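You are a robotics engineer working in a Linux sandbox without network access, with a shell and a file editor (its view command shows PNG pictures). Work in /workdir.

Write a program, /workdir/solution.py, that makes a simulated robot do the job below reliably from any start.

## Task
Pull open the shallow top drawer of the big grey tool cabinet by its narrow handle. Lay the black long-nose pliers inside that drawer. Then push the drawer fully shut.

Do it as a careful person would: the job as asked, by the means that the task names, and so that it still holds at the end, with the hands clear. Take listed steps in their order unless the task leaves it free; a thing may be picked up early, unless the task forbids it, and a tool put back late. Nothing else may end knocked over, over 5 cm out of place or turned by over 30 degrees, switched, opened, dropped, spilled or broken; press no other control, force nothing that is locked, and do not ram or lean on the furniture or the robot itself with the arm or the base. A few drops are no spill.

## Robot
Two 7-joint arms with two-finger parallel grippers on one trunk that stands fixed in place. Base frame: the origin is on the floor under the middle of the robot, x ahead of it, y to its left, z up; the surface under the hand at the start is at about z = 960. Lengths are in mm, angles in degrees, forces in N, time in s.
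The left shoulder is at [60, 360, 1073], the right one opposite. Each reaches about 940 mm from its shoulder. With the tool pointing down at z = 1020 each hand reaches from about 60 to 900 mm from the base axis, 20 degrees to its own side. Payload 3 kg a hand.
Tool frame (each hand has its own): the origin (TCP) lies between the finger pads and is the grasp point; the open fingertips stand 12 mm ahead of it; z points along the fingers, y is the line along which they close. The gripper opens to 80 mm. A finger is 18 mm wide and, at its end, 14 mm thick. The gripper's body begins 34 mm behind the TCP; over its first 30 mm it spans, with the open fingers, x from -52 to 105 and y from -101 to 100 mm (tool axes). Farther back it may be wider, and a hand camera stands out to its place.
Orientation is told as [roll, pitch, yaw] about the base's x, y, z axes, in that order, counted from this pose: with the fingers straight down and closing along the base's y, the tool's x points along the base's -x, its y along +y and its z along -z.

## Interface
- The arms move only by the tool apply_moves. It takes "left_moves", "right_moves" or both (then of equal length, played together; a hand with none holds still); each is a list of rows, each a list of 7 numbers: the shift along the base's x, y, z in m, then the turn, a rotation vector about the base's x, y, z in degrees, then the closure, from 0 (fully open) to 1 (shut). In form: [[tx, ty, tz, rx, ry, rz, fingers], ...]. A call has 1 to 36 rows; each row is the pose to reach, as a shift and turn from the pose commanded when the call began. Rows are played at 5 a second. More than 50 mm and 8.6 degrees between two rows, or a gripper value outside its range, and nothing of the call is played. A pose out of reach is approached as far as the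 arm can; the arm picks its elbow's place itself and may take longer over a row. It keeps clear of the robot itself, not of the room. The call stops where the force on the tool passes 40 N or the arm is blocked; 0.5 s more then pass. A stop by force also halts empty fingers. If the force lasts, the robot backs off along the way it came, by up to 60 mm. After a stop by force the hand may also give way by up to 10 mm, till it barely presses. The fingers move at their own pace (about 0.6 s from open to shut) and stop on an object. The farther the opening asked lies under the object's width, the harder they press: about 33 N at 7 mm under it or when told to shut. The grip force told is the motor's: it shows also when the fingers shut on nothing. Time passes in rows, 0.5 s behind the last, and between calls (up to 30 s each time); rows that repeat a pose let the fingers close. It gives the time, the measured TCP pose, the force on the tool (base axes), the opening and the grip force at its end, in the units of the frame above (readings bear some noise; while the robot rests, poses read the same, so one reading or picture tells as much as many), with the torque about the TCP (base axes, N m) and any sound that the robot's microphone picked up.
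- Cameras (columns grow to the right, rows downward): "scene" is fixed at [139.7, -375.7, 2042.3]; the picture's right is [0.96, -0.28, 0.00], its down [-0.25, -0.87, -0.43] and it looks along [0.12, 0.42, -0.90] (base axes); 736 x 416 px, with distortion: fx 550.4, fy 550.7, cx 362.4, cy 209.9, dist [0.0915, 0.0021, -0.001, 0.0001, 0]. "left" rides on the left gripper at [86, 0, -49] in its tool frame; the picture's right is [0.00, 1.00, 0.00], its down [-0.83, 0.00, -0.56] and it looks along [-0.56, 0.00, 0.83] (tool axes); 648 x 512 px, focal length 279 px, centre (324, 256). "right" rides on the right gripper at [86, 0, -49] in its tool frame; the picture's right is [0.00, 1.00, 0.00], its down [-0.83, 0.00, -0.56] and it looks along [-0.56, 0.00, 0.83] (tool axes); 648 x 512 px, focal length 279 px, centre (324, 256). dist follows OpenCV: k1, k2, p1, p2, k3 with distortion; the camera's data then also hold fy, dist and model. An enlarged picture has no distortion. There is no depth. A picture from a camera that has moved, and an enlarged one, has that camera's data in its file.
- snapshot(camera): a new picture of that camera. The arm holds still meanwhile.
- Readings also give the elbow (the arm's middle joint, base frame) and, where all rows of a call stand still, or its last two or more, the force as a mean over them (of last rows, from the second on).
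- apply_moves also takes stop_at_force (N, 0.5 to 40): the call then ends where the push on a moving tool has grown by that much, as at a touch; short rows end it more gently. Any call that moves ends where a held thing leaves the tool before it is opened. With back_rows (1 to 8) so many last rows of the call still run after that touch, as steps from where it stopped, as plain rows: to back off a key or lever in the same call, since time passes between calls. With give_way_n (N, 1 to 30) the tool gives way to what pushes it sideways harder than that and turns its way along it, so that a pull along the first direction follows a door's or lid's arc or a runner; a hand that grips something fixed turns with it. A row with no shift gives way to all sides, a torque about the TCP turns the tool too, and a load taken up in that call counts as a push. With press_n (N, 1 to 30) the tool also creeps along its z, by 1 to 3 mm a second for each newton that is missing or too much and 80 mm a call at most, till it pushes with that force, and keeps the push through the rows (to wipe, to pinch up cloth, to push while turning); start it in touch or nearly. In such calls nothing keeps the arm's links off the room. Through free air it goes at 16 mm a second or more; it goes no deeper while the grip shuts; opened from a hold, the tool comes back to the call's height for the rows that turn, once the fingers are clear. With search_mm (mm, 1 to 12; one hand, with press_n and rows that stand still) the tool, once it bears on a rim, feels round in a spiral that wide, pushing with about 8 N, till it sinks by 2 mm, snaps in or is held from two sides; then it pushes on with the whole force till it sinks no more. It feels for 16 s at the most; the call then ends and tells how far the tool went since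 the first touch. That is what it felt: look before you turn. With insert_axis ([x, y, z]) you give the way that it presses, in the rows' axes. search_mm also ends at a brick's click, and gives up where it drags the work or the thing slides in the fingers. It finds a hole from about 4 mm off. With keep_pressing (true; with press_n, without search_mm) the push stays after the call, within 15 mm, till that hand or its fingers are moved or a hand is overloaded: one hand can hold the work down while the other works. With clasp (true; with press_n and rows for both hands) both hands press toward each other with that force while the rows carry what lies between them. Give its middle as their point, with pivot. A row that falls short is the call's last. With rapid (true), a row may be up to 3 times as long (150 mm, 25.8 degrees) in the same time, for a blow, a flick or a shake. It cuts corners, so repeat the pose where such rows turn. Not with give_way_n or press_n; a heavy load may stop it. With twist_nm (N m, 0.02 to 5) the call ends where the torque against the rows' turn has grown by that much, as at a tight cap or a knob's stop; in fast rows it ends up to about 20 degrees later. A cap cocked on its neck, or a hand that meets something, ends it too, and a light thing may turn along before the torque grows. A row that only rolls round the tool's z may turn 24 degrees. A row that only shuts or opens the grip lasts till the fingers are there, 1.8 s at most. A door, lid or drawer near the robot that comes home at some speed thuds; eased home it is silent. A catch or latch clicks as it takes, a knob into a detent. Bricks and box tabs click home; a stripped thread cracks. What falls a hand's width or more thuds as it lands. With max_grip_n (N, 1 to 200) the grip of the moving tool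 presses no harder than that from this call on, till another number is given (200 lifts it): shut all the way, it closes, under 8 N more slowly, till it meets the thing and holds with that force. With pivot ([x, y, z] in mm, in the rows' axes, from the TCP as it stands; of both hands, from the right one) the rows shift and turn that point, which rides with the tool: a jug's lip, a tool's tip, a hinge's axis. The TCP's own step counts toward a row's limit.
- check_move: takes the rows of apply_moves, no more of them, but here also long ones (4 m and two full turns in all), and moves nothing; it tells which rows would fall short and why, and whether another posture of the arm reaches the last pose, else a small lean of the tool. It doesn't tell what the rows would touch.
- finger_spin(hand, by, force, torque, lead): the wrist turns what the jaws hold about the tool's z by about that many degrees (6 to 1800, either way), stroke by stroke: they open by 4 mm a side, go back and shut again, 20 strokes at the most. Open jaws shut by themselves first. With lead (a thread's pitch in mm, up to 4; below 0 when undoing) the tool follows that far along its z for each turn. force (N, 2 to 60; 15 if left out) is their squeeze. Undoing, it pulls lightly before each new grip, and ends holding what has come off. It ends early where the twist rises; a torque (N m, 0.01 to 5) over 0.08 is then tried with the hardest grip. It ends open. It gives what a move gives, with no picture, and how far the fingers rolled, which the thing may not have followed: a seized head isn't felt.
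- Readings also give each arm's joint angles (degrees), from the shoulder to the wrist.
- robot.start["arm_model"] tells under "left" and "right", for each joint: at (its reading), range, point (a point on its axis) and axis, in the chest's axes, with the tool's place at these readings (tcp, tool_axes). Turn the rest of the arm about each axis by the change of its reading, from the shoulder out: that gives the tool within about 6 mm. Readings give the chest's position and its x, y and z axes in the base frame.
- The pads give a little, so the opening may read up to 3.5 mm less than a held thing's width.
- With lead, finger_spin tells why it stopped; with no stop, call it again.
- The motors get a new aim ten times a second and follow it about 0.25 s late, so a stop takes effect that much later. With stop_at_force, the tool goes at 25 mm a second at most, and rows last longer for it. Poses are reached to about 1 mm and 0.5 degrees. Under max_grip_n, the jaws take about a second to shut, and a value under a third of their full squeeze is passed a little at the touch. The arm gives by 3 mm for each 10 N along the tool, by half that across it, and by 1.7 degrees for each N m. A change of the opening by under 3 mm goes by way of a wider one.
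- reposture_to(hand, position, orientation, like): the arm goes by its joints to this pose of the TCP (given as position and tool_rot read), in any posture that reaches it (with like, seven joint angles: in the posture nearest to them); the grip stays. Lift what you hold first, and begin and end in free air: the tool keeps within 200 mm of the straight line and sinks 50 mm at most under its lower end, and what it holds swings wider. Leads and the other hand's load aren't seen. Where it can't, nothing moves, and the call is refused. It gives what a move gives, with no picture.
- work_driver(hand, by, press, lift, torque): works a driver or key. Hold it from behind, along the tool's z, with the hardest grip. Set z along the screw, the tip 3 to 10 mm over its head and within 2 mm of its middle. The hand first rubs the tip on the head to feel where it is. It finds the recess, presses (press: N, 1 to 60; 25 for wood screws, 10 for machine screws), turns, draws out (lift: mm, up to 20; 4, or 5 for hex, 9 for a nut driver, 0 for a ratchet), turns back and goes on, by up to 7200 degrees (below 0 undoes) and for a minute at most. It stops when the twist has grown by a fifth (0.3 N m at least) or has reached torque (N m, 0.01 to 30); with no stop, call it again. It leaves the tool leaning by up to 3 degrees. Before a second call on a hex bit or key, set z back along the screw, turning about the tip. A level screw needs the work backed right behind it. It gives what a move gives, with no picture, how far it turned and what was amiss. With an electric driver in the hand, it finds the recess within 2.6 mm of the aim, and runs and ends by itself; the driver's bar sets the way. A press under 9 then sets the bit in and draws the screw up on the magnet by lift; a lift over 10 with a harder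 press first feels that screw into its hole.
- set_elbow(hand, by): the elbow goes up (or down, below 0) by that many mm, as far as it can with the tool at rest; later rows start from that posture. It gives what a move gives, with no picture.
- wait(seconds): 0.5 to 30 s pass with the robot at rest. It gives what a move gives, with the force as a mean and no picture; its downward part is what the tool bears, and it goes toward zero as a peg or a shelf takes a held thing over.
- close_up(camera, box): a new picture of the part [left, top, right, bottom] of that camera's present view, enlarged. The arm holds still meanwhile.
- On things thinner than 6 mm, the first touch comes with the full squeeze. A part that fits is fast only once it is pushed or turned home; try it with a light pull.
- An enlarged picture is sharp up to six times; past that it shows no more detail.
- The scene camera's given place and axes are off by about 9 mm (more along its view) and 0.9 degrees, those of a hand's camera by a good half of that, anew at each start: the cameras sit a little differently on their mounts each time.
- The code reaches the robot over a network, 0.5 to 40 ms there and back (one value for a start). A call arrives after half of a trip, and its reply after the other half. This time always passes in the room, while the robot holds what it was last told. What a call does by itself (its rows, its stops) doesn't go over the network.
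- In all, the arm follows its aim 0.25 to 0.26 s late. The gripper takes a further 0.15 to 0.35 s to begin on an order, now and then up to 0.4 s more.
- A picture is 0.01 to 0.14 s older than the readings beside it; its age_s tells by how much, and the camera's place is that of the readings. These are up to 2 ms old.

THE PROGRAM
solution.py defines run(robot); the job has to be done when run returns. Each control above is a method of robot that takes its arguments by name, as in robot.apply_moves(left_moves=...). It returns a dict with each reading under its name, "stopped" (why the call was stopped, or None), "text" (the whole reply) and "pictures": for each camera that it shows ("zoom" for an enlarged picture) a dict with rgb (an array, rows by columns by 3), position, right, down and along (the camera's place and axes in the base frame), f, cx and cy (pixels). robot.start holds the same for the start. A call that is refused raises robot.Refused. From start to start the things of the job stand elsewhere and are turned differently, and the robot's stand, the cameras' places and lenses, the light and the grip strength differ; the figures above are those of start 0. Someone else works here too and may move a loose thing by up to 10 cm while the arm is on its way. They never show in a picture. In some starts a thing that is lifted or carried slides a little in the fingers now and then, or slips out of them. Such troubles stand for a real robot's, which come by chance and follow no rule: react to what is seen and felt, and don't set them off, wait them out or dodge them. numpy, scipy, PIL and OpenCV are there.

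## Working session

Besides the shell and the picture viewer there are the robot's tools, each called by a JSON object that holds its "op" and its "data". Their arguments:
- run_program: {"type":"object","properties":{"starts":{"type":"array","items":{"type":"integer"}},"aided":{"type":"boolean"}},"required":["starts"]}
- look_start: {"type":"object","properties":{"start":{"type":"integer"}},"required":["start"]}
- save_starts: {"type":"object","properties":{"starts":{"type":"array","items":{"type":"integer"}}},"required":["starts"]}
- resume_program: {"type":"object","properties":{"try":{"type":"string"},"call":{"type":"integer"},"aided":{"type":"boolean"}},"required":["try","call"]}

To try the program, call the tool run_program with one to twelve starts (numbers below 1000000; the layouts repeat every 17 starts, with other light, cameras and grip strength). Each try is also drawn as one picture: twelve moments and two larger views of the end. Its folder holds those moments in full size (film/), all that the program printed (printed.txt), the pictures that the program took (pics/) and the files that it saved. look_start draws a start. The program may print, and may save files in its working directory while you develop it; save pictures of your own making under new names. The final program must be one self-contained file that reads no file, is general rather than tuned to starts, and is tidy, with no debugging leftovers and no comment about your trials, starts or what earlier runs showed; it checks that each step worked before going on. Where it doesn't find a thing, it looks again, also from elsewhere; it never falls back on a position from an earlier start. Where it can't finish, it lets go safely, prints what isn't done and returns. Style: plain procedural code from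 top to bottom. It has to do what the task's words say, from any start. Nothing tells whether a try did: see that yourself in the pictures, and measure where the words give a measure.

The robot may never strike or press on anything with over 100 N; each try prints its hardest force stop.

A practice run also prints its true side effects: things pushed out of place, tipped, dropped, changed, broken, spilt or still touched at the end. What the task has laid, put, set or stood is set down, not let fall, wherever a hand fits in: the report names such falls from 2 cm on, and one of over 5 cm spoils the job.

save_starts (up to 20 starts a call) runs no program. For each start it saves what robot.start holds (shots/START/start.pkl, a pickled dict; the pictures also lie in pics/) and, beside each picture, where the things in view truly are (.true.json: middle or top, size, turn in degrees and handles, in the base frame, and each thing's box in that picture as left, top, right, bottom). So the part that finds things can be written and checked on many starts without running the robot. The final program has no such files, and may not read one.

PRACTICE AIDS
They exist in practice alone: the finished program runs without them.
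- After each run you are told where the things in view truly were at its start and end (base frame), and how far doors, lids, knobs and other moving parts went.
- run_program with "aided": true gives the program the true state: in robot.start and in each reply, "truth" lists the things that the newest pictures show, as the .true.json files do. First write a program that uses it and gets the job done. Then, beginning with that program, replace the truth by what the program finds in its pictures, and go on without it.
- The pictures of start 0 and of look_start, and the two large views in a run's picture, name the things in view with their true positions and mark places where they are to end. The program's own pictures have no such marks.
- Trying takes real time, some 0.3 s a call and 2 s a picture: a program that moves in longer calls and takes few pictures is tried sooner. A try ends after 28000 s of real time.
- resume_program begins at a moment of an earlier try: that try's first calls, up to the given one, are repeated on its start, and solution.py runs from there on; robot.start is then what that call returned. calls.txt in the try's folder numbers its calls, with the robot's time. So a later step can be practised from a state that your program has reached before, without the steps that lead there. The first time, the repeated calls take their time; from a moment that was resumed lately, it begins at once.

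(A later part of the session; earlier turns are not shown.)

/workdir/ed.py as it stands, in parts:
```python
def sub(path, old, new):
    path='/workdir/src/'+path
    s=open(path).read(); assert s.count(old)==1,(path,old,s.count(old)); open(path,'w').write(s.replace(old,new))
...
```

{"op": "run_program", "data": {"starts": [1,4,203,213,218,220,222,119,2,6,110,35], "aided": true}}

```text
start 1: the program ran to its end; ended at 189 s after 90 calls; force stops 0; side effects: none; picture: runs/035_start1/film.png
truly, at the start (base frame, mm): top tool cabinet drawer middle [601.0, -130.0, 872.0], slid to 0.0 (shut 0.0, open 375.0); long-nose pliers middle [734.0, 67.0, 966.0], turned 157.0 degrees; hand brush middle [560.0, -224.0, 999.0], turned -90.0 degrees; dustpan middle [760.0, -274.0, 992.0], turned -90.0 degrees; pliers handle middle [734.0, 43.0, 966.0], turned to -0.0 degrees (shut 0.0, open 30.0); second tool cabinet drawer middle [601.0, -130.0, 779.0], slid to 0.0 (shut 0.0, open 375.0)
truly, at the end (base frame, mm): top tool cabinet drawer middle [601.0, -130.0, 872.0], slid to -0.0 (shut 0.0, open 375.0); long-nose pliers middle [609.0, -31.0, 858.0], turned 178.0 degrees; hand brush middle [560.0, -224.0, 999.0], turned -90.0 degrees
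truly, parts that move: top tool cabinet drawer slides from 0 (shut) to 375 (open) mm: 0 at the start, 0 to 254.5 on the way, -0 at the end; pliers handle turns from 0 (shut) to 30 (open) degrees: -0 at the start, -0 to 1.4 on the way, -0 at the end; second tool cabinet drawer slides from 0 (shut) to 375 (open) mm: 0 at the start, 0 to 0 on the way, 0 at the end; third tool cabinet drawer slides from 0 (shut) to 375 (open) mm: 0 at the start, 0 to 0 on the way, 0 at the end; fourth tool cabinet drawer slides from 0 (shut) to 375 (open) mm: 0 at the start, 0 to 0 on the way, 0 at the end; top right small parts cabinet drawer slides from 0 (shut) to 117 (open) mm: 0 at the start, 0 to 0 on the way, 0 at the end; middle right small parts cabinet drawer slides from 0 (shut) to 117 (open) mm: 0 at the start, 0 to 0 on the way, 0 at the end; bottom right small parts cabinet drawer slides from 0 (shut) to 117 (open) mm: 0 at the start, 0 to 0 on the way, 0 at the end
Done: the pliers lie in the top drawer and it is shut.

start 4: the program ran to its end; ended at 198 s after 95 calls; force stops 0; side effects: none; picture: runs/035_start4/film.png
truly, at the start (base frame, mm): top tool cabinet drawer middle [751.0, -80.0, 872.0], slid to 0.0 (shut 0.0, open 375.0); long-nose pliers middle [950.0, 165.0, 966.0], turned -169.0 degrees; hand brush middle [710.0, -173.0, 999.0], turned -90.0 degrees; dustpan middle [910.0, -223.0, 992.0], turned -90.0 degrees; second tool cabinet drawer middle [751.0, -80.0, 779.0], slid to 0.0 (shut 0.0, open 375.0)
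truly, at the end (base frame, mm): top tool cabinet drawer middle [751.0, -80.0, 872.0], slid to -0.0 (shut 0.0, open 375.0); long-nose pliers middle [779.0, 16.0, 858.0], turned 180.0 degrees; hand brush middle [710.0, -173.0, 999.0], turned -90.0 degrees
truly, parts that move: top tool cabinet drawer slides from 0 (shut) to 375 (open) mm: 0 at the start, 0 to 288.2 on the way, -0 at the end; second tool cabinet drawer slides from 0 (shut) to 375 (open) mm: 0 at the start, 0 to 0 on the way, 0 at the end; third tool cabinet drawer slides from 0 (shut) to 375 (open) mm: 0 at the start, 0 to 0 on the way, 0 at the end; fourth tool cabinet drawer slides from 0 (shut) to 375 (open) mm: 0 at the start, 0 to 0 on the way, 0 at the end; pliers handle turns from 0 (shut) to 30 (open) degrees: -0 at the start, -0 to 1.2 on the way, 0.8 at the end; top right small parts cabinet drawer slides from 0 (shut) to 117 (open) mm: 0 at the start, 0 to 0 on the way, 0 at the end; middle right small parts cabinet drawer slides from 0 (shut) to 117 (open) mm: 0 at the start, 0 to 0 on the way, 0 at the end; bottom right small parts cabinet drawer slides from 0 (shut) to 117 (open) mm: 0 at the start, 0 to 0 on the way, 0 at the end
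The pliers slipped out of the fingers; looking for them.
Done: the pliers lie in the top drawer and it is shut.

start 203: the program ran to its end; ended at 130 s after 53 calls; force stops 0; side effects: none; picture: runs/035_start203/film.png
truly, at the start (base frame, mm): top tool cabinet drawer middle [751.0, -130.0, 872.0], slid to 0.0 (shut 0.0, open 375.0); long-nose pliers middle [732.0, 104.0, 966.0], turned 22.0 degrees; hand brush middle [710.0, -139.0, 999.0], turned -90.0 degrees; dustpan middle [910.0, -189.0, 992.0], turned -90.0 degrees; pliers handle middle [716.0, 121.0, 966.0], turned to -0.0 degrees (shut 0.0, open 30.0); second tool cabinet drawer middle [751.0, -130.0, 779.0], slid to 0.0 (shut 0.0, open 375.0)
truly, at the end (base frame, mm): top tool cabinet drawer middle [751.0, -130.0, 872.0], slid to -0.0 (shut 0.0, open 375.0); long-nose pliers middle [785.0, -52.0, 858.0], turned -2.0 degrees; hand brush middle [710.0, -139.0, 999.0], turned -90.0 degrees
truly, parts that move: top tool cabinet drawer slides from 0 (shut) to 375 (open) mm: 0 at the start, 0 to 287.1 on the way, -0 at the end; pliers handle turns from 0 (shut) to 30 (open) degrees: -0 at the start, -0 to -0 on the way, -0 at the end; second tool cabinet drawer slides from 0 (shut) to 375 (open) mm: 0 at the start, 0 to 0 on the way, 0 at the end; third tool cabinet drawer slides from 0 (shut) to 375 (open) mm: 0 at the start, 0 to 0 on the way, 0 at the end; fourth tool cabinet drawer slides from 0 (shut) to 375 (open) mm: 0 at the start, 0 to 0 on the way, 0 at the end; light switch rocker turns from -7 (shut) to 7 (open) degrees: 7 at the start, 7 to 7 on the way, 7 at the end; top right small parts cabinet drawer slides from 0 (shut) to 117 (open) mm: 0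 at the start, 0 to 0 on the way, 0 at the end; parts scale tare button slides from 0 (shut) to 2 (open) mm: -0 at the start, -0 to -0 on the way, -0 at the end
Done: the pliers lie in the top drawer and it is shut.

start 213: the program ran to its end; ended at 181 s after 88 calls; force stops 0; side effects: none; picture: runs/035_start213/film.png
truly, at the start (base frame, mm): top tool cabinet drawer middle [751.0, -130.0, 872.0], slid to 0.0 (shut 0.0, open 375.0); long-nose pliers middle [788.0, 111.0, 966.0], turned -147.0 degrees; hand brush middle [710.0, -140.0, 999.0], turned -90.0 degrees; dustpan middle [910.0, -190.0, 992.0], turned -90.0 degrees; pliers handle middle [807.0, 98.0, 966.0], turned to -0.0 degrees (shut 0.0, open 30.0); second tool cabinet drawer middle [751.0, -130.0, 779.0], slid to 0.0 (shut 0.0, open 375.0)
truly, at the end (base frame, mm): top tool cabinet drawer middle [751.0, -130.0, 872.0], slid to -0.0 (shut 0.0, open 375.0); long-nose pliers middle [777.0, -41.0, 858.0], turned -179.0 degrees; hand brush middle [710.0, -140.0, 999.0], turned -90.0 degrees
truly, parts that move: top tool cabinet drawer slides from 0 (shut) to 375 (open) mm: 0 at the start, 0 to 287 on the way, -0 at the end; pliers handle turns from 0 (shut) to 30 (open) degrees: -0 at the start, -0 to 0.8 on the way, 0.3 at the end; second tool cabinet drawer slides from 0 (shut) to 375 (open) mm: 0 at the start, 0 to 0 on the way, 0 at the end; third tool cabinet drawer slides from 0 (shut) to 375 (open) mm: 0 at the start, 0 to 0 on the way, 0 at the end; fourth tool cabinet drawer slides from 0 (shut) to 375 (open) mm: 0 at the start, 0 to 0 on the way, 0 at the end; top right small parts cabinet drawer slides from 0 (shut) to 117 (open) mm: 0 at the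 start, 0 to 0 on the way, 0 at the end; middle right small parts cabinet drawer slides from 0 (shut) to 117 (open) mm: 0 at the start, 0 to 0 on the way, 0 at the end; parts scale tare button slides from 0 (shut) to 2 (open) mm: -0 at the start, -0 to -0 on the way, -0 at the end
The pliers slipped out of the fingers; looking for them.
The pliers slipped out of the fingers; looking for them.
Done: the pliers lie in the top drawer and it is shut.

start 218: the program ran to its end; ended at 150 s after 70 calls; force stops 0; side effects: none; picture: runs/035_start218/film.png
truly, at the start (base frame, mm): top tool cabinet drawer middle [751.0, -180.0, 872.0], slid to 0.0 (shut 0.0, open 375.0); long-nose pliers middle [716.0, 75.0, 966.0], turned -178.0 degrees; hand brush middle [710.0, -190.0, 999.0], turned -90.0 degrees; pliers handle middle [725.0, 53.0, 966.0], turned to -0.0 degrees (shut 0.0, open 30.0); dustpan middle [910.0, -240.0, 992.0], turned -90.0 degrees
truly, at the end (base frame, mm): top tool cabinet drawer middle [751.0, -180.0, 872.0], slid to -0.0 (shut 0.0, open 375.0); long-nose pliers middle [784.0, -92.0, 858.0], turned -179.0 degrees; hand brush middle [710.0, -190.0, 999.0], turned -90.0 degrees
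truly, parts that move: top tool cabinet drawer slides from 0 (shut) to 375 (open) mm: 0 at the start, 0 to 288.4 on the way, -0 at the end; pliers handle turns from 0 (shut) to 30 (open) degrees: -0 at the start, -0 to 0.9 on the way, 0.1 at the end; second tool cabinet drawer slides from 0 (shut) to 375 (open) mm: 0 at the start, 0 to 0 on the way, 0 at the end; third tool cabinet drawer slides from 0 (shut) to 375 (open) mm: 0 at the start, 0 to 0 on the way, 0 at the end; fourth tool cabinet drawer slides from 0 (shut) to 375 (open) mm: 0 at the start, 0 to 0 on the way, 0 at the end; top right small parts cabinet drawer slides from 0 (shut) to 117 (open) mm: 0 at the start, 0 to 0 on the way, 0 at the end; parts scale tare button slides from 0 (shut) to 2 (open) mm: -0 at the start, -0 to -0 on the way, -0 at the end; middle right small parts cabinet drawer slides from 0 (shut) to 117 (open) mm: 0 at the start, 0 to 0 on the way, 0 at the end
The pliers slipped out of the fingers; looking for them.
Done: the pliers lie in the top drawer and it is shut.

start 220: the program ran to its end; ended at 124 s after 53 calls; force stops 0; side effects: none; picture: runs/035_start220/film.png
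truly, at the start (base frame, mm): top tool cabinet drawer middle [751.0, -130.0, 872.0], slid to 0.0 (shut 0.0, open 375.0); long-nose pliers middle [732.0, 104.0, 966.0], turned 22.0 degrees; hand brush middle [710.0, -139.0, 999.0], turned -90.0 degrees; pliers handle middle [716.0, 121.0, 966.0], turned to -0.0 degrees (shut 0.0, open 30.0); dustpan middle [910.0, -189.0, 992.0], turned -90.0 degrees; second tool cabinet drawer middle [751.0, -130.0, 779.0], slid to 0.0 (shut 0.0, open 375.0); pinion gear middle [956.0, 387.0, 912.0], turned 83.0 degrees; pinion gear middle [953.0, 412.0, 912.0], turned -9.0 degrees
truly, at the end (base frame, mm): top tool cabinet drawer middle [751.0, -130.0, 872.0], slid to -0.0 (shut 0.0, open 375.0); long-nose pliers middle [792.0, -42.0, 858.0], turned -1.0 degrees; hand brush middle [710.0, -139.0, 999.0], turned -90.0 degrees
truly, parts that move: top tool cabinet drawer slides from 0 (shut) to 375 (open) mm: 0 at the start, 0 to 286.9 on the way, -0 at the end; pliers handle turns from 0 (shut) to 30 (open) degrees: -0 at the start, -0 to 0.8 on the way, 0.8 at the end; second tool cabinet drawer slides from 0 (shut) to 375 (open) mm: 0 at the start, 0 to 0 on the way, 0 at the end; third tool cabinet drawer slides from 0 (shut) to 375 (open) mm: 0 at the start, 0 to 0 on the way, 0 at the end; fourth tool cabinet drawer slides from 0 (shut) to 375 (open) mm: 0 at the start, 0 to 0 on the way, 0 at the end; top right small parts cabinet drawer slides from 0 (shut) to 117 (open) mm: 0 at the start, 0 to 0 on the way, 0 at the end; parts scale tare button slides from 0 (shut) to 2 (open) mm: -0 at the start, -0 to -0 on the way, -0 at the end; middle right small parts cabinet drawer slides from 0 (shut) to 117 (open) mm: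 0 at the start, 0 to 0 on the way, 0 at the end
Done: the pliers lie in the top drawer and it is shut.

start 222: the program ran to its end; ended at 127 s after 53 calls; force stops 0; side effects: none; picture: runs/035_start222/film.png
truly, at the start (base frame, mm): top tool cabinet drawer middle [601.0, -130.0, 872.0], slid to 0.0 (shut 0.0, open 375.0); long-nose pliers middle [734.0, 67.0, 966.0], turned 157.0 degrees; hand brush middle [560.0, -224.0, 999.0], turned -90.0 degrees; pliers handle middle [734.0, 43.0, 966.0], turned to -0.0 degrees (shut 0.0, open 30.0); dustpan middle [760.0, -274.0, 992.0], turned -90.0 degrees; pinion gear middle [806.0, 387.0, 912.0], turned 83.0 degrees; pinion gear middle [803.0, 412.0, 912.0], turned -9.0 degrees; pinion gear middle [833.0, 383.0, 912.0], turned -37.0 degrees; pinion gear middle [808.0, 443.0, 912.0], turned 115.0 degrees; top right small parts cabinet drawer middle [850.0, 413.0, 925.0], slid to 0.0 (shut 0.0, open 117.0)
truly, at the end (base frame, mm): top tool cabinet drawer middle [601.0, -130.0, 872.0], slid to -0.0 (shut 0.0, open 375.0); long-nose pliers middle [610.0, -47.0, 858.0], turned 180.0 degrees; hand brush middle [560.0, -224.0, 999.0], turned -90.0 degrees
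truly, parts that move: top tool cabinet drawer slides from 0 (shut) to 375 (open) mm: 0 at the start, 0 to 254 on the way, -0 at the end; pliers handle turns from 0 (shut) to 30 (open) degrees: -0 at the start, -0 to 0.5 on the way, -0 at the end; top right small parts cabinet drawer slides from 0 (shut) to 117 (open) mm: 0 at the start, 0 to 0 on the way, 0 at the end; second tool cabinet drawer slides from 0 (shut) to 375 (open) mm: 0 at the start, 0 to 0 on the way, 0 at the end; third tool cabinet drawer slides from 0 (shut) to 375 (open) mm: 0 at the start, 0 to 0 on the way, 0 at the end; fourth tool cabinet drawer slides from 0 (shut) to 375 (open) mm: 0 at the start, 0 to 0 on the way, 0 at the end; middle right small parts cabinet drawer slides from 0 (shut) to 117 (open) mm: 0 at the start, 0 to 0 on the way, 0 at the end; bottom right small parts cabinet drawer slides from 0 (shut) to 117 (open) mm: 0 at the start, 0 to 0 on the way, 0 at the end
Done: the pliers lie in the top drawer and it is shut.

start 119: the program ran to its end; ended at 166 s after 79 calls; force stops 0; side effects: none; picture: runs/035_start119/film.png
truly, at the start (base frame, mm): top tool cabinet drawer middle [601.0, -130.0, 872.0], slid to 0.0 (shut 0.0, open 375.0); long-nose pliers middle [592.0, 161.0, 966.0], turned -180.0 degrees; hand brush middle [560.0, -68.0, 999.0], turned -90.0 degrees; dustpan middle [760.0, -118.0, 992.0], turned -90.0 degrees; pliers handle middle [601.0, 139.0, 966.0], turned to -0.0 degrees (shut 0.0, open 30.0); second tool cabinet drawer middle [601.0, -130.0, 779.0], slid to 0.0 (shut 0.0, open 375.0)
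truly, at the end (base frame, mm): top tool cabinet drawer middle [601.0, -130.0, 872.0], slid to -0.0 (shut 0.0, open 375.0); long-nose pliers middle [606.0, -42.0, 858.0], turned -178.0 degrees; hand brush middle [560.0, -68.0, 999.0], turned -90.0 degrees
truly, parts that move: top tool cabinet drawer slides from 0 (shut) to 375 (open) mm: 0 at the start, 0 to 253.8 on the way, -0 at the end; pliers handle turns from 0 (shut) to 30 (open) degrees: -0 at the start, -0 to 2 on the way, 2 at the end; second tool cabinet drawer slides from 0 (shut) to 375 (open) mm: 0 at the start, 0 to 0 on the way, 0 at the end; third tool cabinet drawer slides from 0 (shut) to 375 (open) mm: 0 at the start, 0 to 0 on the way, 0 at the end; fourth tool cabinet drawer slides from 0 (shut) to 375 (open) mm: 0 at the start, 0 to 0 on the way, 0 at the end; top right small parts cabinet drawer slides from 0 (shut) to 117 (open) mm: 0 at the start, 0 to 0 on the way, 0 at the end; middle right small parts cabinet drawer slides from 0 (shut) to 117 (open) mm: 0 at the start, 0 to 0 on the way, 0 at the end; parts scale tare button slides from 0 (shut) to 2 (open) mm: -0 at the start, -0 to -0 on the way, -0 at the end
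Done: the pliers lie in the top drawer and it is shut.

start 2: the program ran to its end; ended at 208 s after 94 calls; force stops 0; side effects: none; picture: runs/035_start2/film.png
truly, at the start (base frame, mm): top tool cabinet drawer middle [751.0, -480.0, 872.0], slid to 0.0 (shut 0.0, open 375.0); long-nose pliers middle [916.0, -246.0, 966.0], turned 170.0 degrees; hand brush middle [710.0, -588.0, 999.0], turned -90.0 degrees
truly, at the end (base frame, mm): top tool cabinet drawer middle [751.0, -480.0, 872.0], slid to -0.0 (shut 0.0, open 375.0); long-nose pliers middle [783.0, -379.0, 858.0], turned 180.0 degrees
truly, parts that move: top tool cabinet drawer slides from 0 (shut) to 375 (open) mm: 0 at the start, 0 to 288.3 on the way, -0 at the end; parts scale tare button slides from 0 (shut) to 2 (open) mm: -0 at the start, -0 to -0 on the way, -0 at the end; second tool cabinet drawer slides from 0 (shut) to 375 (open) mm: 0 at the start, 0 to 0 on the way, 0 at the end; pliers handle turns from 0 (shut) to 30 (open) degrees: -0 at the start, -0 to -0 on the way, -0 at the end; third tool cabinet drawer slides from 0 (shut) to 375 (open) mm: 0 at the start, 0 to 0 on the way, 0 at the end; fourth tool cabinet drawer slides from 0 (shut) to 375 (open) mm: 0 at the start, 0 to 0 on the way, 0 at the end; top right small parts cabinet drawer slides from 0 (shut) to 117 (open) mm: 0 at the start, 0 to 0 on the way, 0 at the end; light switch rocker turns from -7 (shut) to 7 (open) degrees: 7 at the start, 7 to 7 on the way, 7 at the end
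Done: the pliers lie in the top drawer and it is shut.

start 6: the program ran to its end; ended at 136 s after 55 calls; force stops 0; side effects: none; picture: runs/035_start6/film.png
truly, at the start (base frame, mm): top tool cabinet drawer middle [751.0, -180.0, 872.0], slid to 0.0 (shut 0.0, open 375.0); long-nose pliers middle [744.0, -6.0, 966.0], turned -173.0 degrees; hand brush middle [710.0, -244.0, 999.0], turned -90.0 degrees; pliers handle middle [756.0, -27.0, 966.0], turned to -0.0 degrees (shut 0.0, open 30.0); parts scale tare button middle [624.0, 345.0, 759.0], slid to -0.0 (shut 0.0, open 2.0); dustpan middle [910.0, -294.0, 992.0], turned -90.0 degrees
truly, at the end (base frame, mm): top tool cabinet drawer middle [751.0, -180.0, 872.0], slid to -0.0 (shut 0.0, open 375.0); long-nose pliers middle [787.0, -92.0, 858.0], turned 178.0 degrees; hand brush middle [710.0, -244.0, 999.0], turned -90.0 degrees
truly, parts that move: top tool cabinet drawer slides from 0 (shut) to 375 (open) mm: 0 at the start, 0 to 289.7 on the way, -0 at the end; pliers handle turns from 0 (shut) to 30 (open) degrees: -0 at the start, -0 to -0 on the way, -0 at the end; parts scale tare button slides from 0 (shut) to 2 (open) mm: -0 at the start, -0 to -0 on the way, -0 at the end; second tool cabinet drawer slides from 0 (shut) to 375 (open) mm: 0 at the start, 0 to 0 on the way, 0 at the end; third tool cabinet drawer slides from 0 (shut) to 375 (open) mm: 0 at the start, 0 to 0 on the way, 0 at the end; fourth tool cabinet drawer slides from 0 (shut) to 375 (open) mm: 0 at the start, 0 to 0 on the way, 0 at the end
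Done: the pliers lie in the top drawer and it is shut.

start 110: the program ran to its end; ended at 174 s after 85 calls; force stops 0; side effects: none; picture: runs/035_start110/film.png
truly, at the start (base frame, mm): top tool cabinet drawer middle [601.0, -130.0, 872.0], slid to 0.0 (shut 0.0, open 375.0); long-nose pliers middle [703.0, 104.0, 966.0], turned 147.0 degrees; hand brush middle [560.0, -164.0, 999.0], turned -90.0 degrees; dustpan middle [760.0, -214.0, 992.0], turned -90.0 degrees; pliers handle middle [698.0, 80.0, 966.0], turned to -0.0 degrees (shut 0.0, open 30.0); second tool cabinet drawer middle [601.0, -130.0, 779.0], slid to 0.0 (shut 0.0, open 375.0)
truly, at the end (base frame, mm): top tool cabinet drawer middle [601.0, -130.0, 872.0], slid to -0.0 (shut 0.0, open 375.0); long-nose pliers middle [610.0, -32.0, 858.0], turned -180.0 degrees; hand brush middle [560.0, -164.0, 999.0], turned -90.0 degrees
truly, parts that move: top tool cabinet drawer slides from 0 (shut) to 375 (open) mm: 0 at the start, 0 to 253.2 on the way, -0 at the end; pliers handle turns from 0 (shut) to 30 (open) degrees: -0 at the start, -0 to 0.6 on the way, 0.6 at the end; second tool cabinet drawer slides from 0 (shut) to 375 (open) mm: 0 at the start, 0 to 0 on the way, 0 at the end; third tool cabinet drawer slides from 0 (shut) to 375 (open) mm: 0 at the start, 0 to 0 on the way, 0 at the end; fourth tool cabinet drawer slides from 0 (shut) to 375 (open) mm: 0 at the start, 0 to 0 on the way, 0 at the end; light switch rocker turns from -7 (shut) to 7 (open) degrees: 7 at the start, 7 to 7 on the way, 7 at the end; top right small parts cabinet drawer slides from 0 (shut) to 117 (open) mm: 0 at the start, 0 to 0 on the way, 0 at the end; middle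 right small parts cabinet drawer slides from 0 (shut) to 117 (open) mm: 0 at the start, 0 to 0 on the way, 0 at the end
The pliers slipped out of the fingers; looking for them.
Done: the pliers lie in the top drawer and it is shut.

start 35: the program ran to its end; ended at 142 s after 67 calls; force stops 0; side effects: none; picture: runs/035_start35/film.png
truly, at the start (base frame, mm): top tool cabinet drawer middle [601.0, -130.0, 872.0], slid to 0.0 (shut 0.0, open 375.0); long-nose pliers middle [734.0, 67.0, 966.0], turned 157.0 degrees; hand brush middle [560.0, -224.0, 999.0], turned -90.0 degrees; pliers handle middle [734.0, 43.0, 966.0], turned to -0.0 degrees (shut 0.0, open 30.0); dustpan middle [760.0, -274.0, 992.0], turned -90.0 degrees; pinion gear middle [806.0, 387.0, 912.0], turned 83.0 degrees; pinion gear middle [803.0, 412.0, 912.0], turned -9.0 degrees; top right small parts cabinet drawer middle [850.0, 413.0, 925.0], slid to 0.0 (shut 0.0, open 117.0); pinion gear middle [837.0, 413.0, 912.0], turned -113.0 degrees; pinion gear middle [808.0, 443.0, 912.0], turned 115.0 degrees; pinion gear middle [838.0, 445.0, 912.0], turned 85.0 degrees; shaft collar middle [806.0, 381.0, 832.0], turned 176.0 degrees; middle right small parts cabinet drawer middle [850.0, 413.0, 847.0], slid to 0.0 (shut 0.0, open 117.0); bearing bush middle [806.0, 530.0, 910.0], turned -134.0 degrees
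truly, at the end (base frame, mm): top tool cabinet drawer middle [601.0, -130.0, 872.0], slid to -0.0 (shut 0.0, open 375.0); long-nose pliers middle [608.0, -28.0, 858.0], turned -180.0 degrees; hand brush middle [560.0, -224.0, 999.0], turned -90.0 degrees
truly, parts that move: top tool cabinet drawer slides from 0 (shut) to 375 (open) mm: 0 at the start, 0 to 254 on the way, -0 at the end; pliers handle turns from 0 (shut) to 30 (open) degrees: -0 at the start, -0 to 3.3 on the way, 3.3 at the end; top right small parts cabinet drawer slides from 0 (shut) to 117 (open) mm: 0 at the start, 0 to 0 on the way, 0 at the end; middle right small parts cabinet drawer slides from 0 (shut) to 117 (open) mm: 0 at the start, 0 to 0 on the way, 0 at the end; second tool cabinet drawer slides from 0 (shut) to 375 (open) mm: 0 at the start, 0 to 0 on the way, 0 at the end; third tool cabinet drawer slides from 0 (shut) to 375 (open) mm: 0 at the start, 0 to 0 on the way, 0 at the end; fourth tool cabinet drawer slides from 0 (shut) to 375 (open) mm: 0 at the start, 0 to 0 on the way, 0 at the end; bottom right small parts cabinet drawer slides from 0 (shut) to 117 (open) mm: 0 at the start, 0 to 0 on the way, 0 at the end
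Done: the pliers lie in the top drawer and it is shut.
```

```bash
cd /workdir && ls && wc -l src/*.py && awk 'length>120 {print FILENAME": "FNR": "length}' src/*.py && sed -n 170,190p src/b_see.py && cat build.sh
```

```text
__pycache__
build.sh
dv.py
ed.py
ev.sh
exp_drag.py
exp_drop.py
exp_grip.py
exp_grip2.py
exp_grip3.py
exp_press.py
exp_resume.py
head.py
kin.py
lg.sh
lib.py
mc.py
mcc.py
mcr.py
mcs.py
mcv.py
mkexp.sh
mont.py
off.py
pics
runs
shots
solution.py
src
src_017
src_021
src_027
src_034
st.sh
start0
t1.py
t10.py
t11.py
t12.py
t13.py
t14.py
t15.py
t16.py
t2.py
t2b.py
t3.py
t4.py
t5.py
t6.py
t7.py
t8.py
t9.py
v1.png
   55 src/a_head.py
  328 src/b_see.py
  295 src/c_plan.py
  458 src/d_job.py
   53 src/z_dev.py
 1189 total
src/b_see.py: 178: 121
src/z_dev.py: 11: 124
src/z_dev.py: 13: 128
src/z_dev.py: 22: 145
src/z_dev.py: 26: 153
src/z_dev.py: 31: 151
src/z_dev.py: 39: 135
src/z_dev.py: 40: 254
src/z_dev.py: 51: 134
    steps = np.array(list(itertools.product(range(-4, 5), repeat=3))) * [1, 1, 1 / 6]
    for spacing, width in ((5.0, 8.0), (2.0, 4.0), (0.6, 2.5)):
        scores = mat_scores(view, guess + spacing * steps, width)
        guess = guess + spacing * steps[scores.argmax()]
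    return *guess, scores.max()


def find_cabinet(views):
    """The cabinet's frame from the mat on its top, or None. Each view is fitted alone, as the cameras' errors differ."""
    coarse = np.array(list(itertools.product(range(300, 800, 16), range(-700, 700, 16), range(-24, 25, 4))), float)
    scores = np.mean([np.concatenate([mat_scores(view, part, 14.0) for part in np.array_split(coarse, 8)])
                      for view in views], axis=0)
    fits = np.array([refine_mat(view, coarse[scores.argmax()]) for view in views])
    fits = fits[fits[:, 3] > 0.6 * fits[:, 3].max()]
    if scores.max() < 0.4 or len(fits) < 2:
        return None
    x, y, yaw, _ = fits.mean(0)
    return frame([x, y, 0.0], yaw)


def edge_field(view, points, blur):
cd /workdir; cat src/a_head.py src/b_see.py src/c_plan.py src/d_job.py > solution.py
[ "$1" = dev ] && cat src/z_dev.py >> solution.py
mkdir -p /tmp/chk && cd /tmp/chk && python3 -c "import runpy; runpy.run_path('/workdir/solution.py')" && (python3 -m pyflakes /workdir/solution.py 2>/dev/null; echo built)
```

```bash
cd /workdir && python3 - <<'E'
from ed import *
sub('src/b_see.py', '''"""The cabinet's frame from the mat on its top, or None. Each view is fitted alone, as the cameras' errors differ."""''', '''"""The cabinet's frame from the mat on its top, or None. Views are fitted singly, as their errors differ."""''')
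E
./build.sh && cp -r src src_final && cat src/a_head.py src/b_see.py
```

```text
built
"""Open the tool cabinet's top drawer, lay the long-nose pliers in it and shut it again.

Lengths are in mm and angles in degrees. A tool pose is a position and [roll, pitch, yaw].
The cabinet's own frame has its origin on the floor under the middle of the shut handle's
front face, with x into the cabinet and y to the left.
"""
import functools
import itertools

import cv2
import numpy as np
from scipy import ndimage, optimize
from scipy.spatial.transform import Rotation

# The robot.
DOWN = np.diag([-1.0, 1.0, -1.0])
SIDE = {"left": 1.0, "right": -1.0}
SHOULDER = {"left": np.array([60.0, 360.0, 1073.0]), "right": np.array([60.0, -360.0, 1073.0])}
FULL_GAP = 80.0
# The gripper's body, the block on its back, the camera with its bracket, and the last links (tool axes).
HAND_BOXES = [((-26, -103, -100), (26, 103, -34)), ((-33, -55, -100), (33, 55, -42)), ((-53, -25, -92), (0, 25, -42)),
              ((66, -22, -75), (106, 22, -33)), ((30, -12, -110), (80, 12, -55)), ((-50, -92, -260), (50, 92, -100))]
# The black pad's outline as the hand camera sees it: tool x, outward from its face, tool z.
PAD = np.array([[9, 9.9, 11.4], [9, -0.6, 11.4], [-2, -0.9, 11.9], [-7, -0.4, 8.0],
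                [-9, 1.2, 3.4], [-9, 0.9, -3.9], [-9, 9.4, -4.1], [9, 9.4, -4.3]])

# The cabinet.
MAT_Z, RIM_Z, HANDLE_Z, FLOOR_Z, WALL_Z = 960.0, 968.0, 916.0, 852.0, 928.0
MAT_FRONT, MAT_BACK, MAT_HALF = 43.5, 480.5, 328.0
FACE_X, INSIDE_X, INSIDE_HALF, HANDLE_HALF, LIP_HEIGHT = 35.0, 52.0, 296.0, 290.0, 24.0

# One half of the pliers, as lines about the rivet with the nose along x.
PLIERS_HALF = [
    [(-10, 11), (-22, 15)],
    [(-22, 19), (-40, 24), (-60, 27.5), (-80, 29), (-100, 28.3), (-120, 25.5), (-126, 19.5),
     (-120, 13.5), (-100, 15), (-80, 16), (-60, 14), (-40, 9.5), (-26, 6), (-22, 19)],
    [(-24, 7.5), (-10, 4.5)],
    [(-6, -10.5), (0, -11.3), (13, -11.5), (52, -1.5)],
    [(14, -1.5), (15, -7.5), (30, -4.5)],
    [(3.6, 0), (2.5, 2.5), (0, 3.6), (-2.5, 2.5), (-3.6, 0)],
]
PLIERS_MIDDLE, BALANCE_POINT = 6.5, (-41, 0, 0)
SEEN_ON_MAT, SEEN_IN_DRAWER, SEEN_FROM_CLOSE = 0.58, 0.51, 0.42
# Spots to take the pliers by: along them, across them, slant of the sides, width, cost.
# Those to lift by lie near the balance point. Parallel sides are best: a wedge works its way out of the fingers.
LIFT_SPOTS = [(-56, 20.2, -9, 14, 0.0), (-56, -20.2, 9, 14, 0.0), (-41, 0, 0, 51, 2.5), (-36, 0, 0, 49, 3.0)]
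HANDLE_SPOTS = [(-58, 20.5, -8, 14, 0.3), (-58, -20.5, 8, 14, 0.3), (-88, 22.3, 2, 14, 0.3), (-88, -22.3, -2, 14, 0.3),
                (-110, 20.6, 6, 14, 0.6), (-110, -20.6, -6, 14, 0.6)]
DRAG_SPOTS = [(6, 0, 0, 23, 0.0), (-88, 0, 0, 58, 0.2), (15, 0, 0, 23, 0.8), *HANDLE_SPOTS]
PRESS_SPOTS = [(0, 0, 0, 23, 1.0), (18, 0, 0, 23, 1.5), *HANDLE_SPOTS]
# Stances of the hand at a spot: roll, pitch, and yaw from the spot's sides. A rolled hand presses with one finger.
UPRIGHT = [(0, 0, 0), (0, 0, 180)]
PITCHED = list(itertools.product([0], (0, -10, -18, 15, 26, 35, 42), (0, 180)))
ROLLED = list(itertools.product((-12, 12, -24, 24), (0, 20, 36, 48), range(0, 360, 15)))
CARRY_Z, HIGH_Z = 1070.0, 1130.0


# ---------------------------------------------------------------- geometry

def turn_z(yaw):
    cos, sin = np.cos(np.radians(yaw)), np.sin(np.radians(yaw))
    return np.array([[cos, -sin, 0.0], [sin, cos, 0.0], [0.0, 0.0, 1.0]])


def tool_axes(angles):
    return Rotation.from_euler("xyz", angles, degrees=True).as_matrix() @ DOWN


def wrap(angle):
    return (angle + 180.0) % 360.0 - 180.0


def frame(origin, yaw):
    return {"origin": np.array(origin, float), "yaw": float(yaw), "axes": turn_z(yaw)}


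def to_base(place, points):
    return np.asarray(points, float) @ place["axes"].T + place["origin"]


def to_local(place, points):
    return (np.asarray(points, float) - place["origin"]) @ place["axes"]


def grid(xs, ys, z):
    return np.stack(np.broadcast_arrays(xs[:, None], ys[None, :], float(z)), -1)


def along_line(corners, spacing):
    """Evenly spread points on a polyline, and the line's direction at each."""
    points, directions = [], []
    corners = np.asarray(corners, float)
    for a, b in zip(corners[:-1], corners[1:]):
        length = np.linalg.norm(b - a)
        n = max(1, round(length / spacing))
        points += [a + (b - a) * (k + 0.5) / n for k in range(n)]
        directions += [(b - a) / length] * n
    return np.array(points), np.array(directions)


def path_poses(start, poses, step):
    """The poses of a path through these corners, cut into steps that fit a row."""
    path = [start]
    for position, angles in poses:
        first, turn = path[-1]
        count = int(max(np.linalg.norm(position - first) / step, np.abs(np.subtract(angles, turn)).sum() / 8.0)) + 1
        path += zip(np.linspace(first, position, count + 1)[1:], np.linspace(turn, angles, count + 1)[1:])
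    return path


@functools.cache
def half_outline(spacing):
    return [np.vstack(part) for part in zip(*(along_line(line, spacing) for line in PLIERS_HALF))]


def pliers_half(side, yaw, spacing=3.0):
    """Outline of one half of the pliers: points and directions as complex numbers."""
    return [part @ [1, side * 1j] * np.exp(1j * np.radians(yaw)) for part in half_outline(spacing)]


def pliers_outline(yaw, spread, spacing=3.0):
    halves = [pliers_half(side, yaw - side * spread / 2, spacing) for side in (1, -1)]
    return [np.concatenate(part) for part in zip(*halves)]


def pliers_points(pliers):
    flat = pliers_outline(0.0, pliers["spread"], 4.0)[0]
    return to_base(pliers, np.c_[flat.real, flat.imag, np.zeros(len(flat))])


def distance_apart(pliers, other):
    """How far any point of the pliers lies from its place in the other pose."""
    return np.linalg.norm(pliers_points(pliers) - pliers_points(other), axis=1).max()


# ---------------------------------------------------------------- pictures

def project(view, points):
    ray = np.asarray(points, float) - view["position"]
    depth = np.maximum(ray @ view["along"], 1.0)
    return np.stack([view["cx"] + view["f"] * (ray @ view["right"]) / depth,
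                     view["cy"] + view["f"] * (ray @ view["down"]) / depth], -1)


def covered(view, points):
    """The part of the view that these points span."""
    mask = np.zeros(view["rgb"].shape[:2], np.uint8)
    return cv2.fillConvexPoly(mask, cv2.convexHull(project(view, points).clip(-3e4, 3e4).astype(np.int32)), 1) > 0


def box_in_view(view, place, *spans):
    return covered(view, to_base(place, list(itertools.product(*spans))))


def sample(image, pixels):
    pixels = pixels.astype(np.float32)
    if image.dtype == bool:
        return sample(image.astype(np.float32), pixels) > 0.99
    return cv2.remap(image, pixels[..., 0], pixels[..., 1], cv2.INTER_LINEAR)


def log_grey(rgb):
    return np.log(rgb.astype(np.float32).mean(2) + 8.0)


def camera_error(picture, position, angles, gap):
    """How far the hand camera sits from its given place, in its own axes, by the pads it sees."""
    grey = cv2.GaussianBlur(log_grey(picture["rgb"]), (0, 0), 0.8)
    axes = np.array([picture["right"], picture["down"], picture["along"]])
    outline = along_line(np.vstack([PAD, PAD[:1]]), 1.5)[0] + [0, gap / 2, 0]
    pads = np.array([outline * [1, -1, 1], outline]) @ tool_axes(angles).T + position
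    flat = project(picture, pads)
    step = np.roll(flat, -1, 1) - np.roll(flat, 1, 1)
    outward = step[..., ::-1] * [1, -1] / np.linalg.norm(step, axis=2, keepdims=True)
    outward *= np.sign(((flat - flat.mean(1, keepdims=True)) * outward).sum((1, 2)))[:, None, None]
    pads, outward = (pads.reshape(-1, 3) - picture["position"]) @ axes.T, outward.reshape(-1, 2)
    best = np.zeros(3)
    for reach, spacing, width in ((15, 1.25, 3.5), (2, 0.4, 1.8), (0.6, 0.15, 1.2)):
        steps = np.arange(-reach, reach + 1e-6, spacing)
        trials = best + np.array(list(itertools.product(steps, repeat=3)))
        seen = pads - trials[:, None]
        pixels = seen[..., :2] / seen[..., 2:] * picture["f"] + [picture["cx"], picture["cy"]]
        rise = sample(grey, pixels + width * outward) - sample(grey, pixels - width * outward)
        scores = np.tanh(rise / 0.7).mean(1)
        best = trials[scores.argmax()]
    return best, float(scores.max())


def make_view(picture, error, position, angles, gap):
    """A picture with the camera's place corrected and the hand's own fingers masked out."""
    view = dict(picture, grey=log_grey(picture["rgb"]))
    view["position"] = picture["position"] + error @ [picture["right"], picture["down"], picture["along"]]
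    view["clear"] = np.zeros(view["grey"].shape, bool)
    view["clear"][2:-2, 2:-2] = True
    parts = [itertools.product((-20, 20), (-90, 90), (-32,))]
    for side in (1, -1):
        tip = itertools.product((-10, 10), (side * (gap / 2 - 1.5), side * (gap / 2 + 16)), (13, -10))
        root = itertools.product((-12, 12), (side * (gap / 2 + 4), side * (gap / 2 + 28)), (-34,))
        parts.append([*tip, *root])
    for part in parts:
        view["clear"] &= ~covered(view, np.array(list(part), float) @ tool_axes(angles).T + position)
    return view


def flatten(view, points):
    """The view's log brightness at these points, and where it shows them."""
    pixels = project(view, points)
    return sample(view["grey"], pixels), sample(view["clear"], pixels)


def mat_scores(view, poses, width):
    """How well a dark mat inside a bright rim fits the view, for cabinet poses (x, y, yaw)."""
    corners = [(MAT_FRONT, -MAT_HALF), (MAT_BACK, -MAT_HALF), (MAT_BACK, MAT_HALF), (MAT_FRONT, MAT_HALF)]
    points, directions = along_line(corners + corners[:1], 22.0)
    points, outward = points @ [1, 1j], directions @ [1, 1j] * -1j
    turn, shift = np.exp(1j * np.radians(poses[:, 2:])), poses[:, :1] + 1j * poses[:, 1:2]
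    rings = [(points + side * width * outward) * turn + shift for side in (1, -1)]
    (outer, a), (inner, b) = [
        flatten(view, np.stack(np.broadcast_arrays(ring.real, ring.imag, RIM_Z), -1)) for ring in rings]
    return (np.tanh((outer - inner) / 0.8) * (a & b)).sum(1) / np.maximum((a & b).sum(1), 0.7 * len(points))


def refine_mat(view, guess):
    """The cabinet pose near a guess that fits the view best, followed by its score."""
    steps = np.array(list(itertools.product(range(-4, 5), repeat=3))) * [1, 1, 1 / 6]
    for spacing, width in ((5.0, 8.0), (2.0, 4.0), (0.6, 2.5)):
        scores = mat_scores(view, guess + spacing * steps, width)
        guess = guess + spacing * steps[scores.argmax()]
    return *guess, scores.max()


def find_cabinet(views):
    """The cabinet's frame from the mat on its top, or None. Each view is fitted alone, as the cameras' errors differ."""
    coarse = np.array(list(itertools.product(range(300, 800, 16), range(-700, 700, 16), range(-24, 25, 4))), float)
    scores = np.mean([np.concatenate([mat_scores(view, part, 14.0) for part in np.array_split(coarse, 8)])
                      for view in views], axis=0)
    fits = np.array([refine_mat(view, coarse[scores.argmax()]) for view in views])
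    fits = fits[fits[:, 3] > 0.6 * fits[:, 3].max()]
    if scores.max() < 0.4 or len(fits) < 2:
        return None
    x, y, yaw, _ = fits.mean(0)
    return frame([x, y, 0.0], yaw)


def edge_field(view, points, blur):
    """Edge directions on a grid of points, as doubled angles whose size saturates with contrast, without shading."""
    grey, seen = flatten(view, points)
    shrink = np.linalg.norm(points[1, 0] - points[0, 0]) / 5.0
    slope = 0j
    for unit, order in ((1, (1, 0)), (1j, (0, 1))):
        rise = ndimage.gaussian_filter(grey, blur, order=order)
        shading = cv2.medianBlur(cv2.resize(rise, None, fx=shrink, fy=shrink, interpolation=cv2.INTER_AREA), 5)
        slope = slope + unit * (rise - cv2.resize(shading, rise.shape[::-1]))
    seen = ndimage.binary_erosion(seen, iterations=2)
    power = np.abs(slope) ** 2
    floor = 2.0 * np.median(power[seen]) + 1e-5 if seen.any() else 1.0
    return (-slope ** 2 / (power + floor) * seen).astype(np.complex64), seen


def outline_score(field, seen, points, directions):
    """How well outline points (complex, in cells of the field) lie along its edges."""
    cells = np.array([points.real, points.imag])
    fit = (ndimage.map_coordinates(field, cells, order=1) * np.conj(directions) ** 2).real
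    visible = ndimage.map_coordinates(seen, cells, order=0)
    return fit.sum() / max(visible.sum(), 0.7 * len(points))


def refine_pliers(view, guess):
    """The pliers' pose that fits the view best near a guess, with its score."""
    points = to_base(guess, grid(np.arange(-165.0, 90), np.arange(-90.0, 90), 0))
    best = np.array([0.0, 0.0, 0.0, guess["spread"]])
    for blur, size in ((2.2, 3.0), (1.0, 1.0)):
        field, seen = edge_field(view, points, blur)

        def misfit(x):
            outline, directions = pliers_outline(x[2], np.clip(x[3], 0, 30))
            return -outline_score(field, seen, outline + complex(165 + x[0], 90 + x[1]), directions)

        simplex = best + np.vstack([np.zeros(4), size * np.eye(4)])
        fit = optimize.minimize(misfit, best, method="Nelder-Mead",
                                options={"initial_simplex": simplex, "xatol": 0.15, "fatol": 1e-3})
        best = fit.x
    found = frame(to_base(guess, [best[0], best[1], 0]), wrap(guess["yaw"] + best[2]))
    return dict(found, spread=float(np.clip(best[3], 0, 30)), score=-float(fit.fun))


def search_pliers(view, place, x_range, y_range, z, yaws=range(0, 360, 3)):
    """The best fit of the pliers with their rivet in a rectangle of the frame `place`."""
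    cell, border, bins = 2.0, 68, 16
    xs, ys = [np.arange(low - border * cell, high + border * cell, cell) for low, high in (x_range, y_range)]
    field, _ = edge_field(view, to_base(place, grid(xs, ys, z)), 0.9)
    responses = [cv2.GaussianBlur((field * np.exp(-2j * np.pi * k / bins)).real.astype(np.float32), (0, 0), 0.7)
                 for k in range(bins)]
    rows, columns = len(xs) - 2 * border, len(ys) - 2 * border
    halves = {}

    def half_score(side, yaw):
        if (side, yaw % 360) not in halves:
            points, directions = pliers_half(side, yaw, 6.0)
            total = np.zeros((rows, columns), np.float32)
            for point, direction in zip(points / cell + border * (1 + 1j), directions):
                i, j = round(point.real), round(point.imag)
                total += responses[round(np.angle(direction) / np.pi * bins) % bins][i:i + rows, j:j + columns]
            halves[side, yaw % 360] = total / len(points)
        return halves[side, yaw % 360]

    peaks = []
    for yaw, spread in itertools.product(yaws, range(0, 31, 3)):
        scores = half_score(1, yaw) + half_score(-1, yaw + spread)
        i, j = np.unravel_index(scores.argmax(), scores.shape)
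        peaks.append((scores[i, j] - 0.002 * spread, xs[i + border], ys[j + border], yaw + spread / 2, spread))
    guesses = []
    for _, x, y, yaw, spread in sorted(peaks, reverse=True):
        guess = dict(frame(to_base(place, [x, y, z]), place["yaw"] + yaw), spread=spread)
        if len(guesses) < 4 and all(distance_apart(guess, other) > 10 for other in guesses):
            guesses.append(guess)
    return max((refine_pliers(view, guess) for guess in guesses), key=lambda found: found["score"])


def without_pliers(view, pliers):
    """Where the view shows something other than the fingers and the pliers."""
    points = np.vstack([pliers_points(pliers) + corner for corner in itertools.product((-6, 6), repeat=3)])
    return view["clear"] & ~covered(view, points)


def without_specks(mask, cells):
    labels, count = ndimage.label(mask)
    return np.isin(labels, 1 + np.flatnonzero(np.bincount(labels.ravel(), minlength=count + 1)[1:] > cells))


def standing_on_mat(views, cabinet, pliers):
    """Points that fill the tall things on the mat: what no view shows to be bare mat."""
    xs, ys = np.arange(MAT_FRONT, MAT_BACK, 5.0), np.arange(-MAT_HALF, MAT_HALF, 5.0)
    masks = []
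    for view in views:
        known = without_pliers(view, pliers)
        for z in (MAT_Z, RIM_Z):
            known &= box_in_view(view, cabinet, (MAT_FRONT + 10, MAT_BACK - 14), (10 - MAT_HALF, MAT_HALF - 10), [z])
        rgb = cv2.GaussianBlur(view["rgb"], (0, 0), 1.0).astype(np.float32) + 8.0
        if not known.any():
            continue
        grey = rgb.mean(2)
        bare = np.median(rgb[known & (grey <= np.percentile(grey[known], 65))], 0)
        ratio = np.log(rgb / bare)
        thing = (ratio.mean(2) > 0.42) | (np.ptp(ratio, axis=2) > 0.35)
        thing = ndimage.binary_dilation(ndimage.binary_closing(thing & known, iterations=3))
        masks.append((view, thing & known, ~thing & known))
    top = np.zeros((len(xs), len(ys)))
    for z in (995.0, 1005.0, 1015.0, 1025.0, 1035.0):
        points = to_base(cabinet, grid(xs, ys, z))
        shown, free = np.zeros(top.shape, bool), np.zeros(top.shape, bool)
        for view, thing, bare in masks:
            pixels = project(view, points)
            shown |= sample(thing, pixels)
            free |= sample(bare, pixels)
        top[ndimage.binary_opening(shown & ~free, np.ones((2, 2)))] = z + 5.0
    return columns(cabinet, xs, ys, top * without_specks(top > 0, 30), MAT_Z)


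def lying_in_drawer(view, cabinet, opening, pliers):
    """Points that fill the tools on the open drawer's floor, and the floor that is out of sight."""
    xs, ys = np.arange(INSIDE_X + 12 - opening, FACE_X, 2.0), np.arange(25 - INSIDE_HALF, INSIDE_HALF - 25, 2.0)
    pixels = project(view, to_base(cabinet, grid(xs, ys, FLOOR_Z + 14)))
    known = sample(without_pliers(view, pliers), pixels)
    colour = np.log(cv2.medianBlur(sample(view["rgb"], pixels), 3) + 8.0)
    ratio = colour - ndimage.median_filter(colour, size=(1, 61, 1), mode="reflect")
    stands_out = (np.abs(ratio.mean(2)) > 0.25) | (np.ptp(ratio, axis=2) > 0.25)
    edges = np.abs(ndimage.gaussian_filter(colour.mean(2), (1.5, 0.8), order=(0, 1)))
    thing = ndimage.binary_opening(stands_out, np.ones((2, 2))) | (edges > 0.04 + 3 * np.median(edges))
    thing &= ndimage.binary_erosion(known, iterations=3, border_value=1)
    thing = ndimage.binary_fill_holes(ndimage.binary_closing(without_specks(thing, 40), iterations=4))
    top = np.where(thing | ~sample(view["clear"], pixels), FLOOR_Z + 32, 0.0)
    return columns(cabinet, xs[::2], ys[::2], top[::2, ::2], FLOOR_Z)


def columns(place, xs, ys, top, floor):
    """Points on the top and the sides of a height map."""
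    tops = (top > 0) & ((ndimage.minimum_filter(top, 3) < top) | (np.indices(top.shape) % 2 == 0).all(0))
    points = [grid(xs, ys, 0)[tops] + top[tops][:, None] * [0, 0, 1]]
    for z in np.arange(floor + 4, top.max(), 12.0):
        filled = top > z
        points.append(grid(xs, ys, z)[filled & ~ndimage.binary_erosion(filled)])
    return to_base(place, np.vstack(points))Traceback (most recent call last):
  File "<stdin>", line 2, in <module>
  File "/workdir/ed.py", line 3, in sub
    s=open(path).read(); assert s.count(old)==1,(path,old,s.count(old)); open(path,'w').write(s.replace(old,new))
      ~~~~^^^^^^
FileNotFoundError: [Errno 2] No such file or directory: '/workdir/src/src/b_see.py'
```

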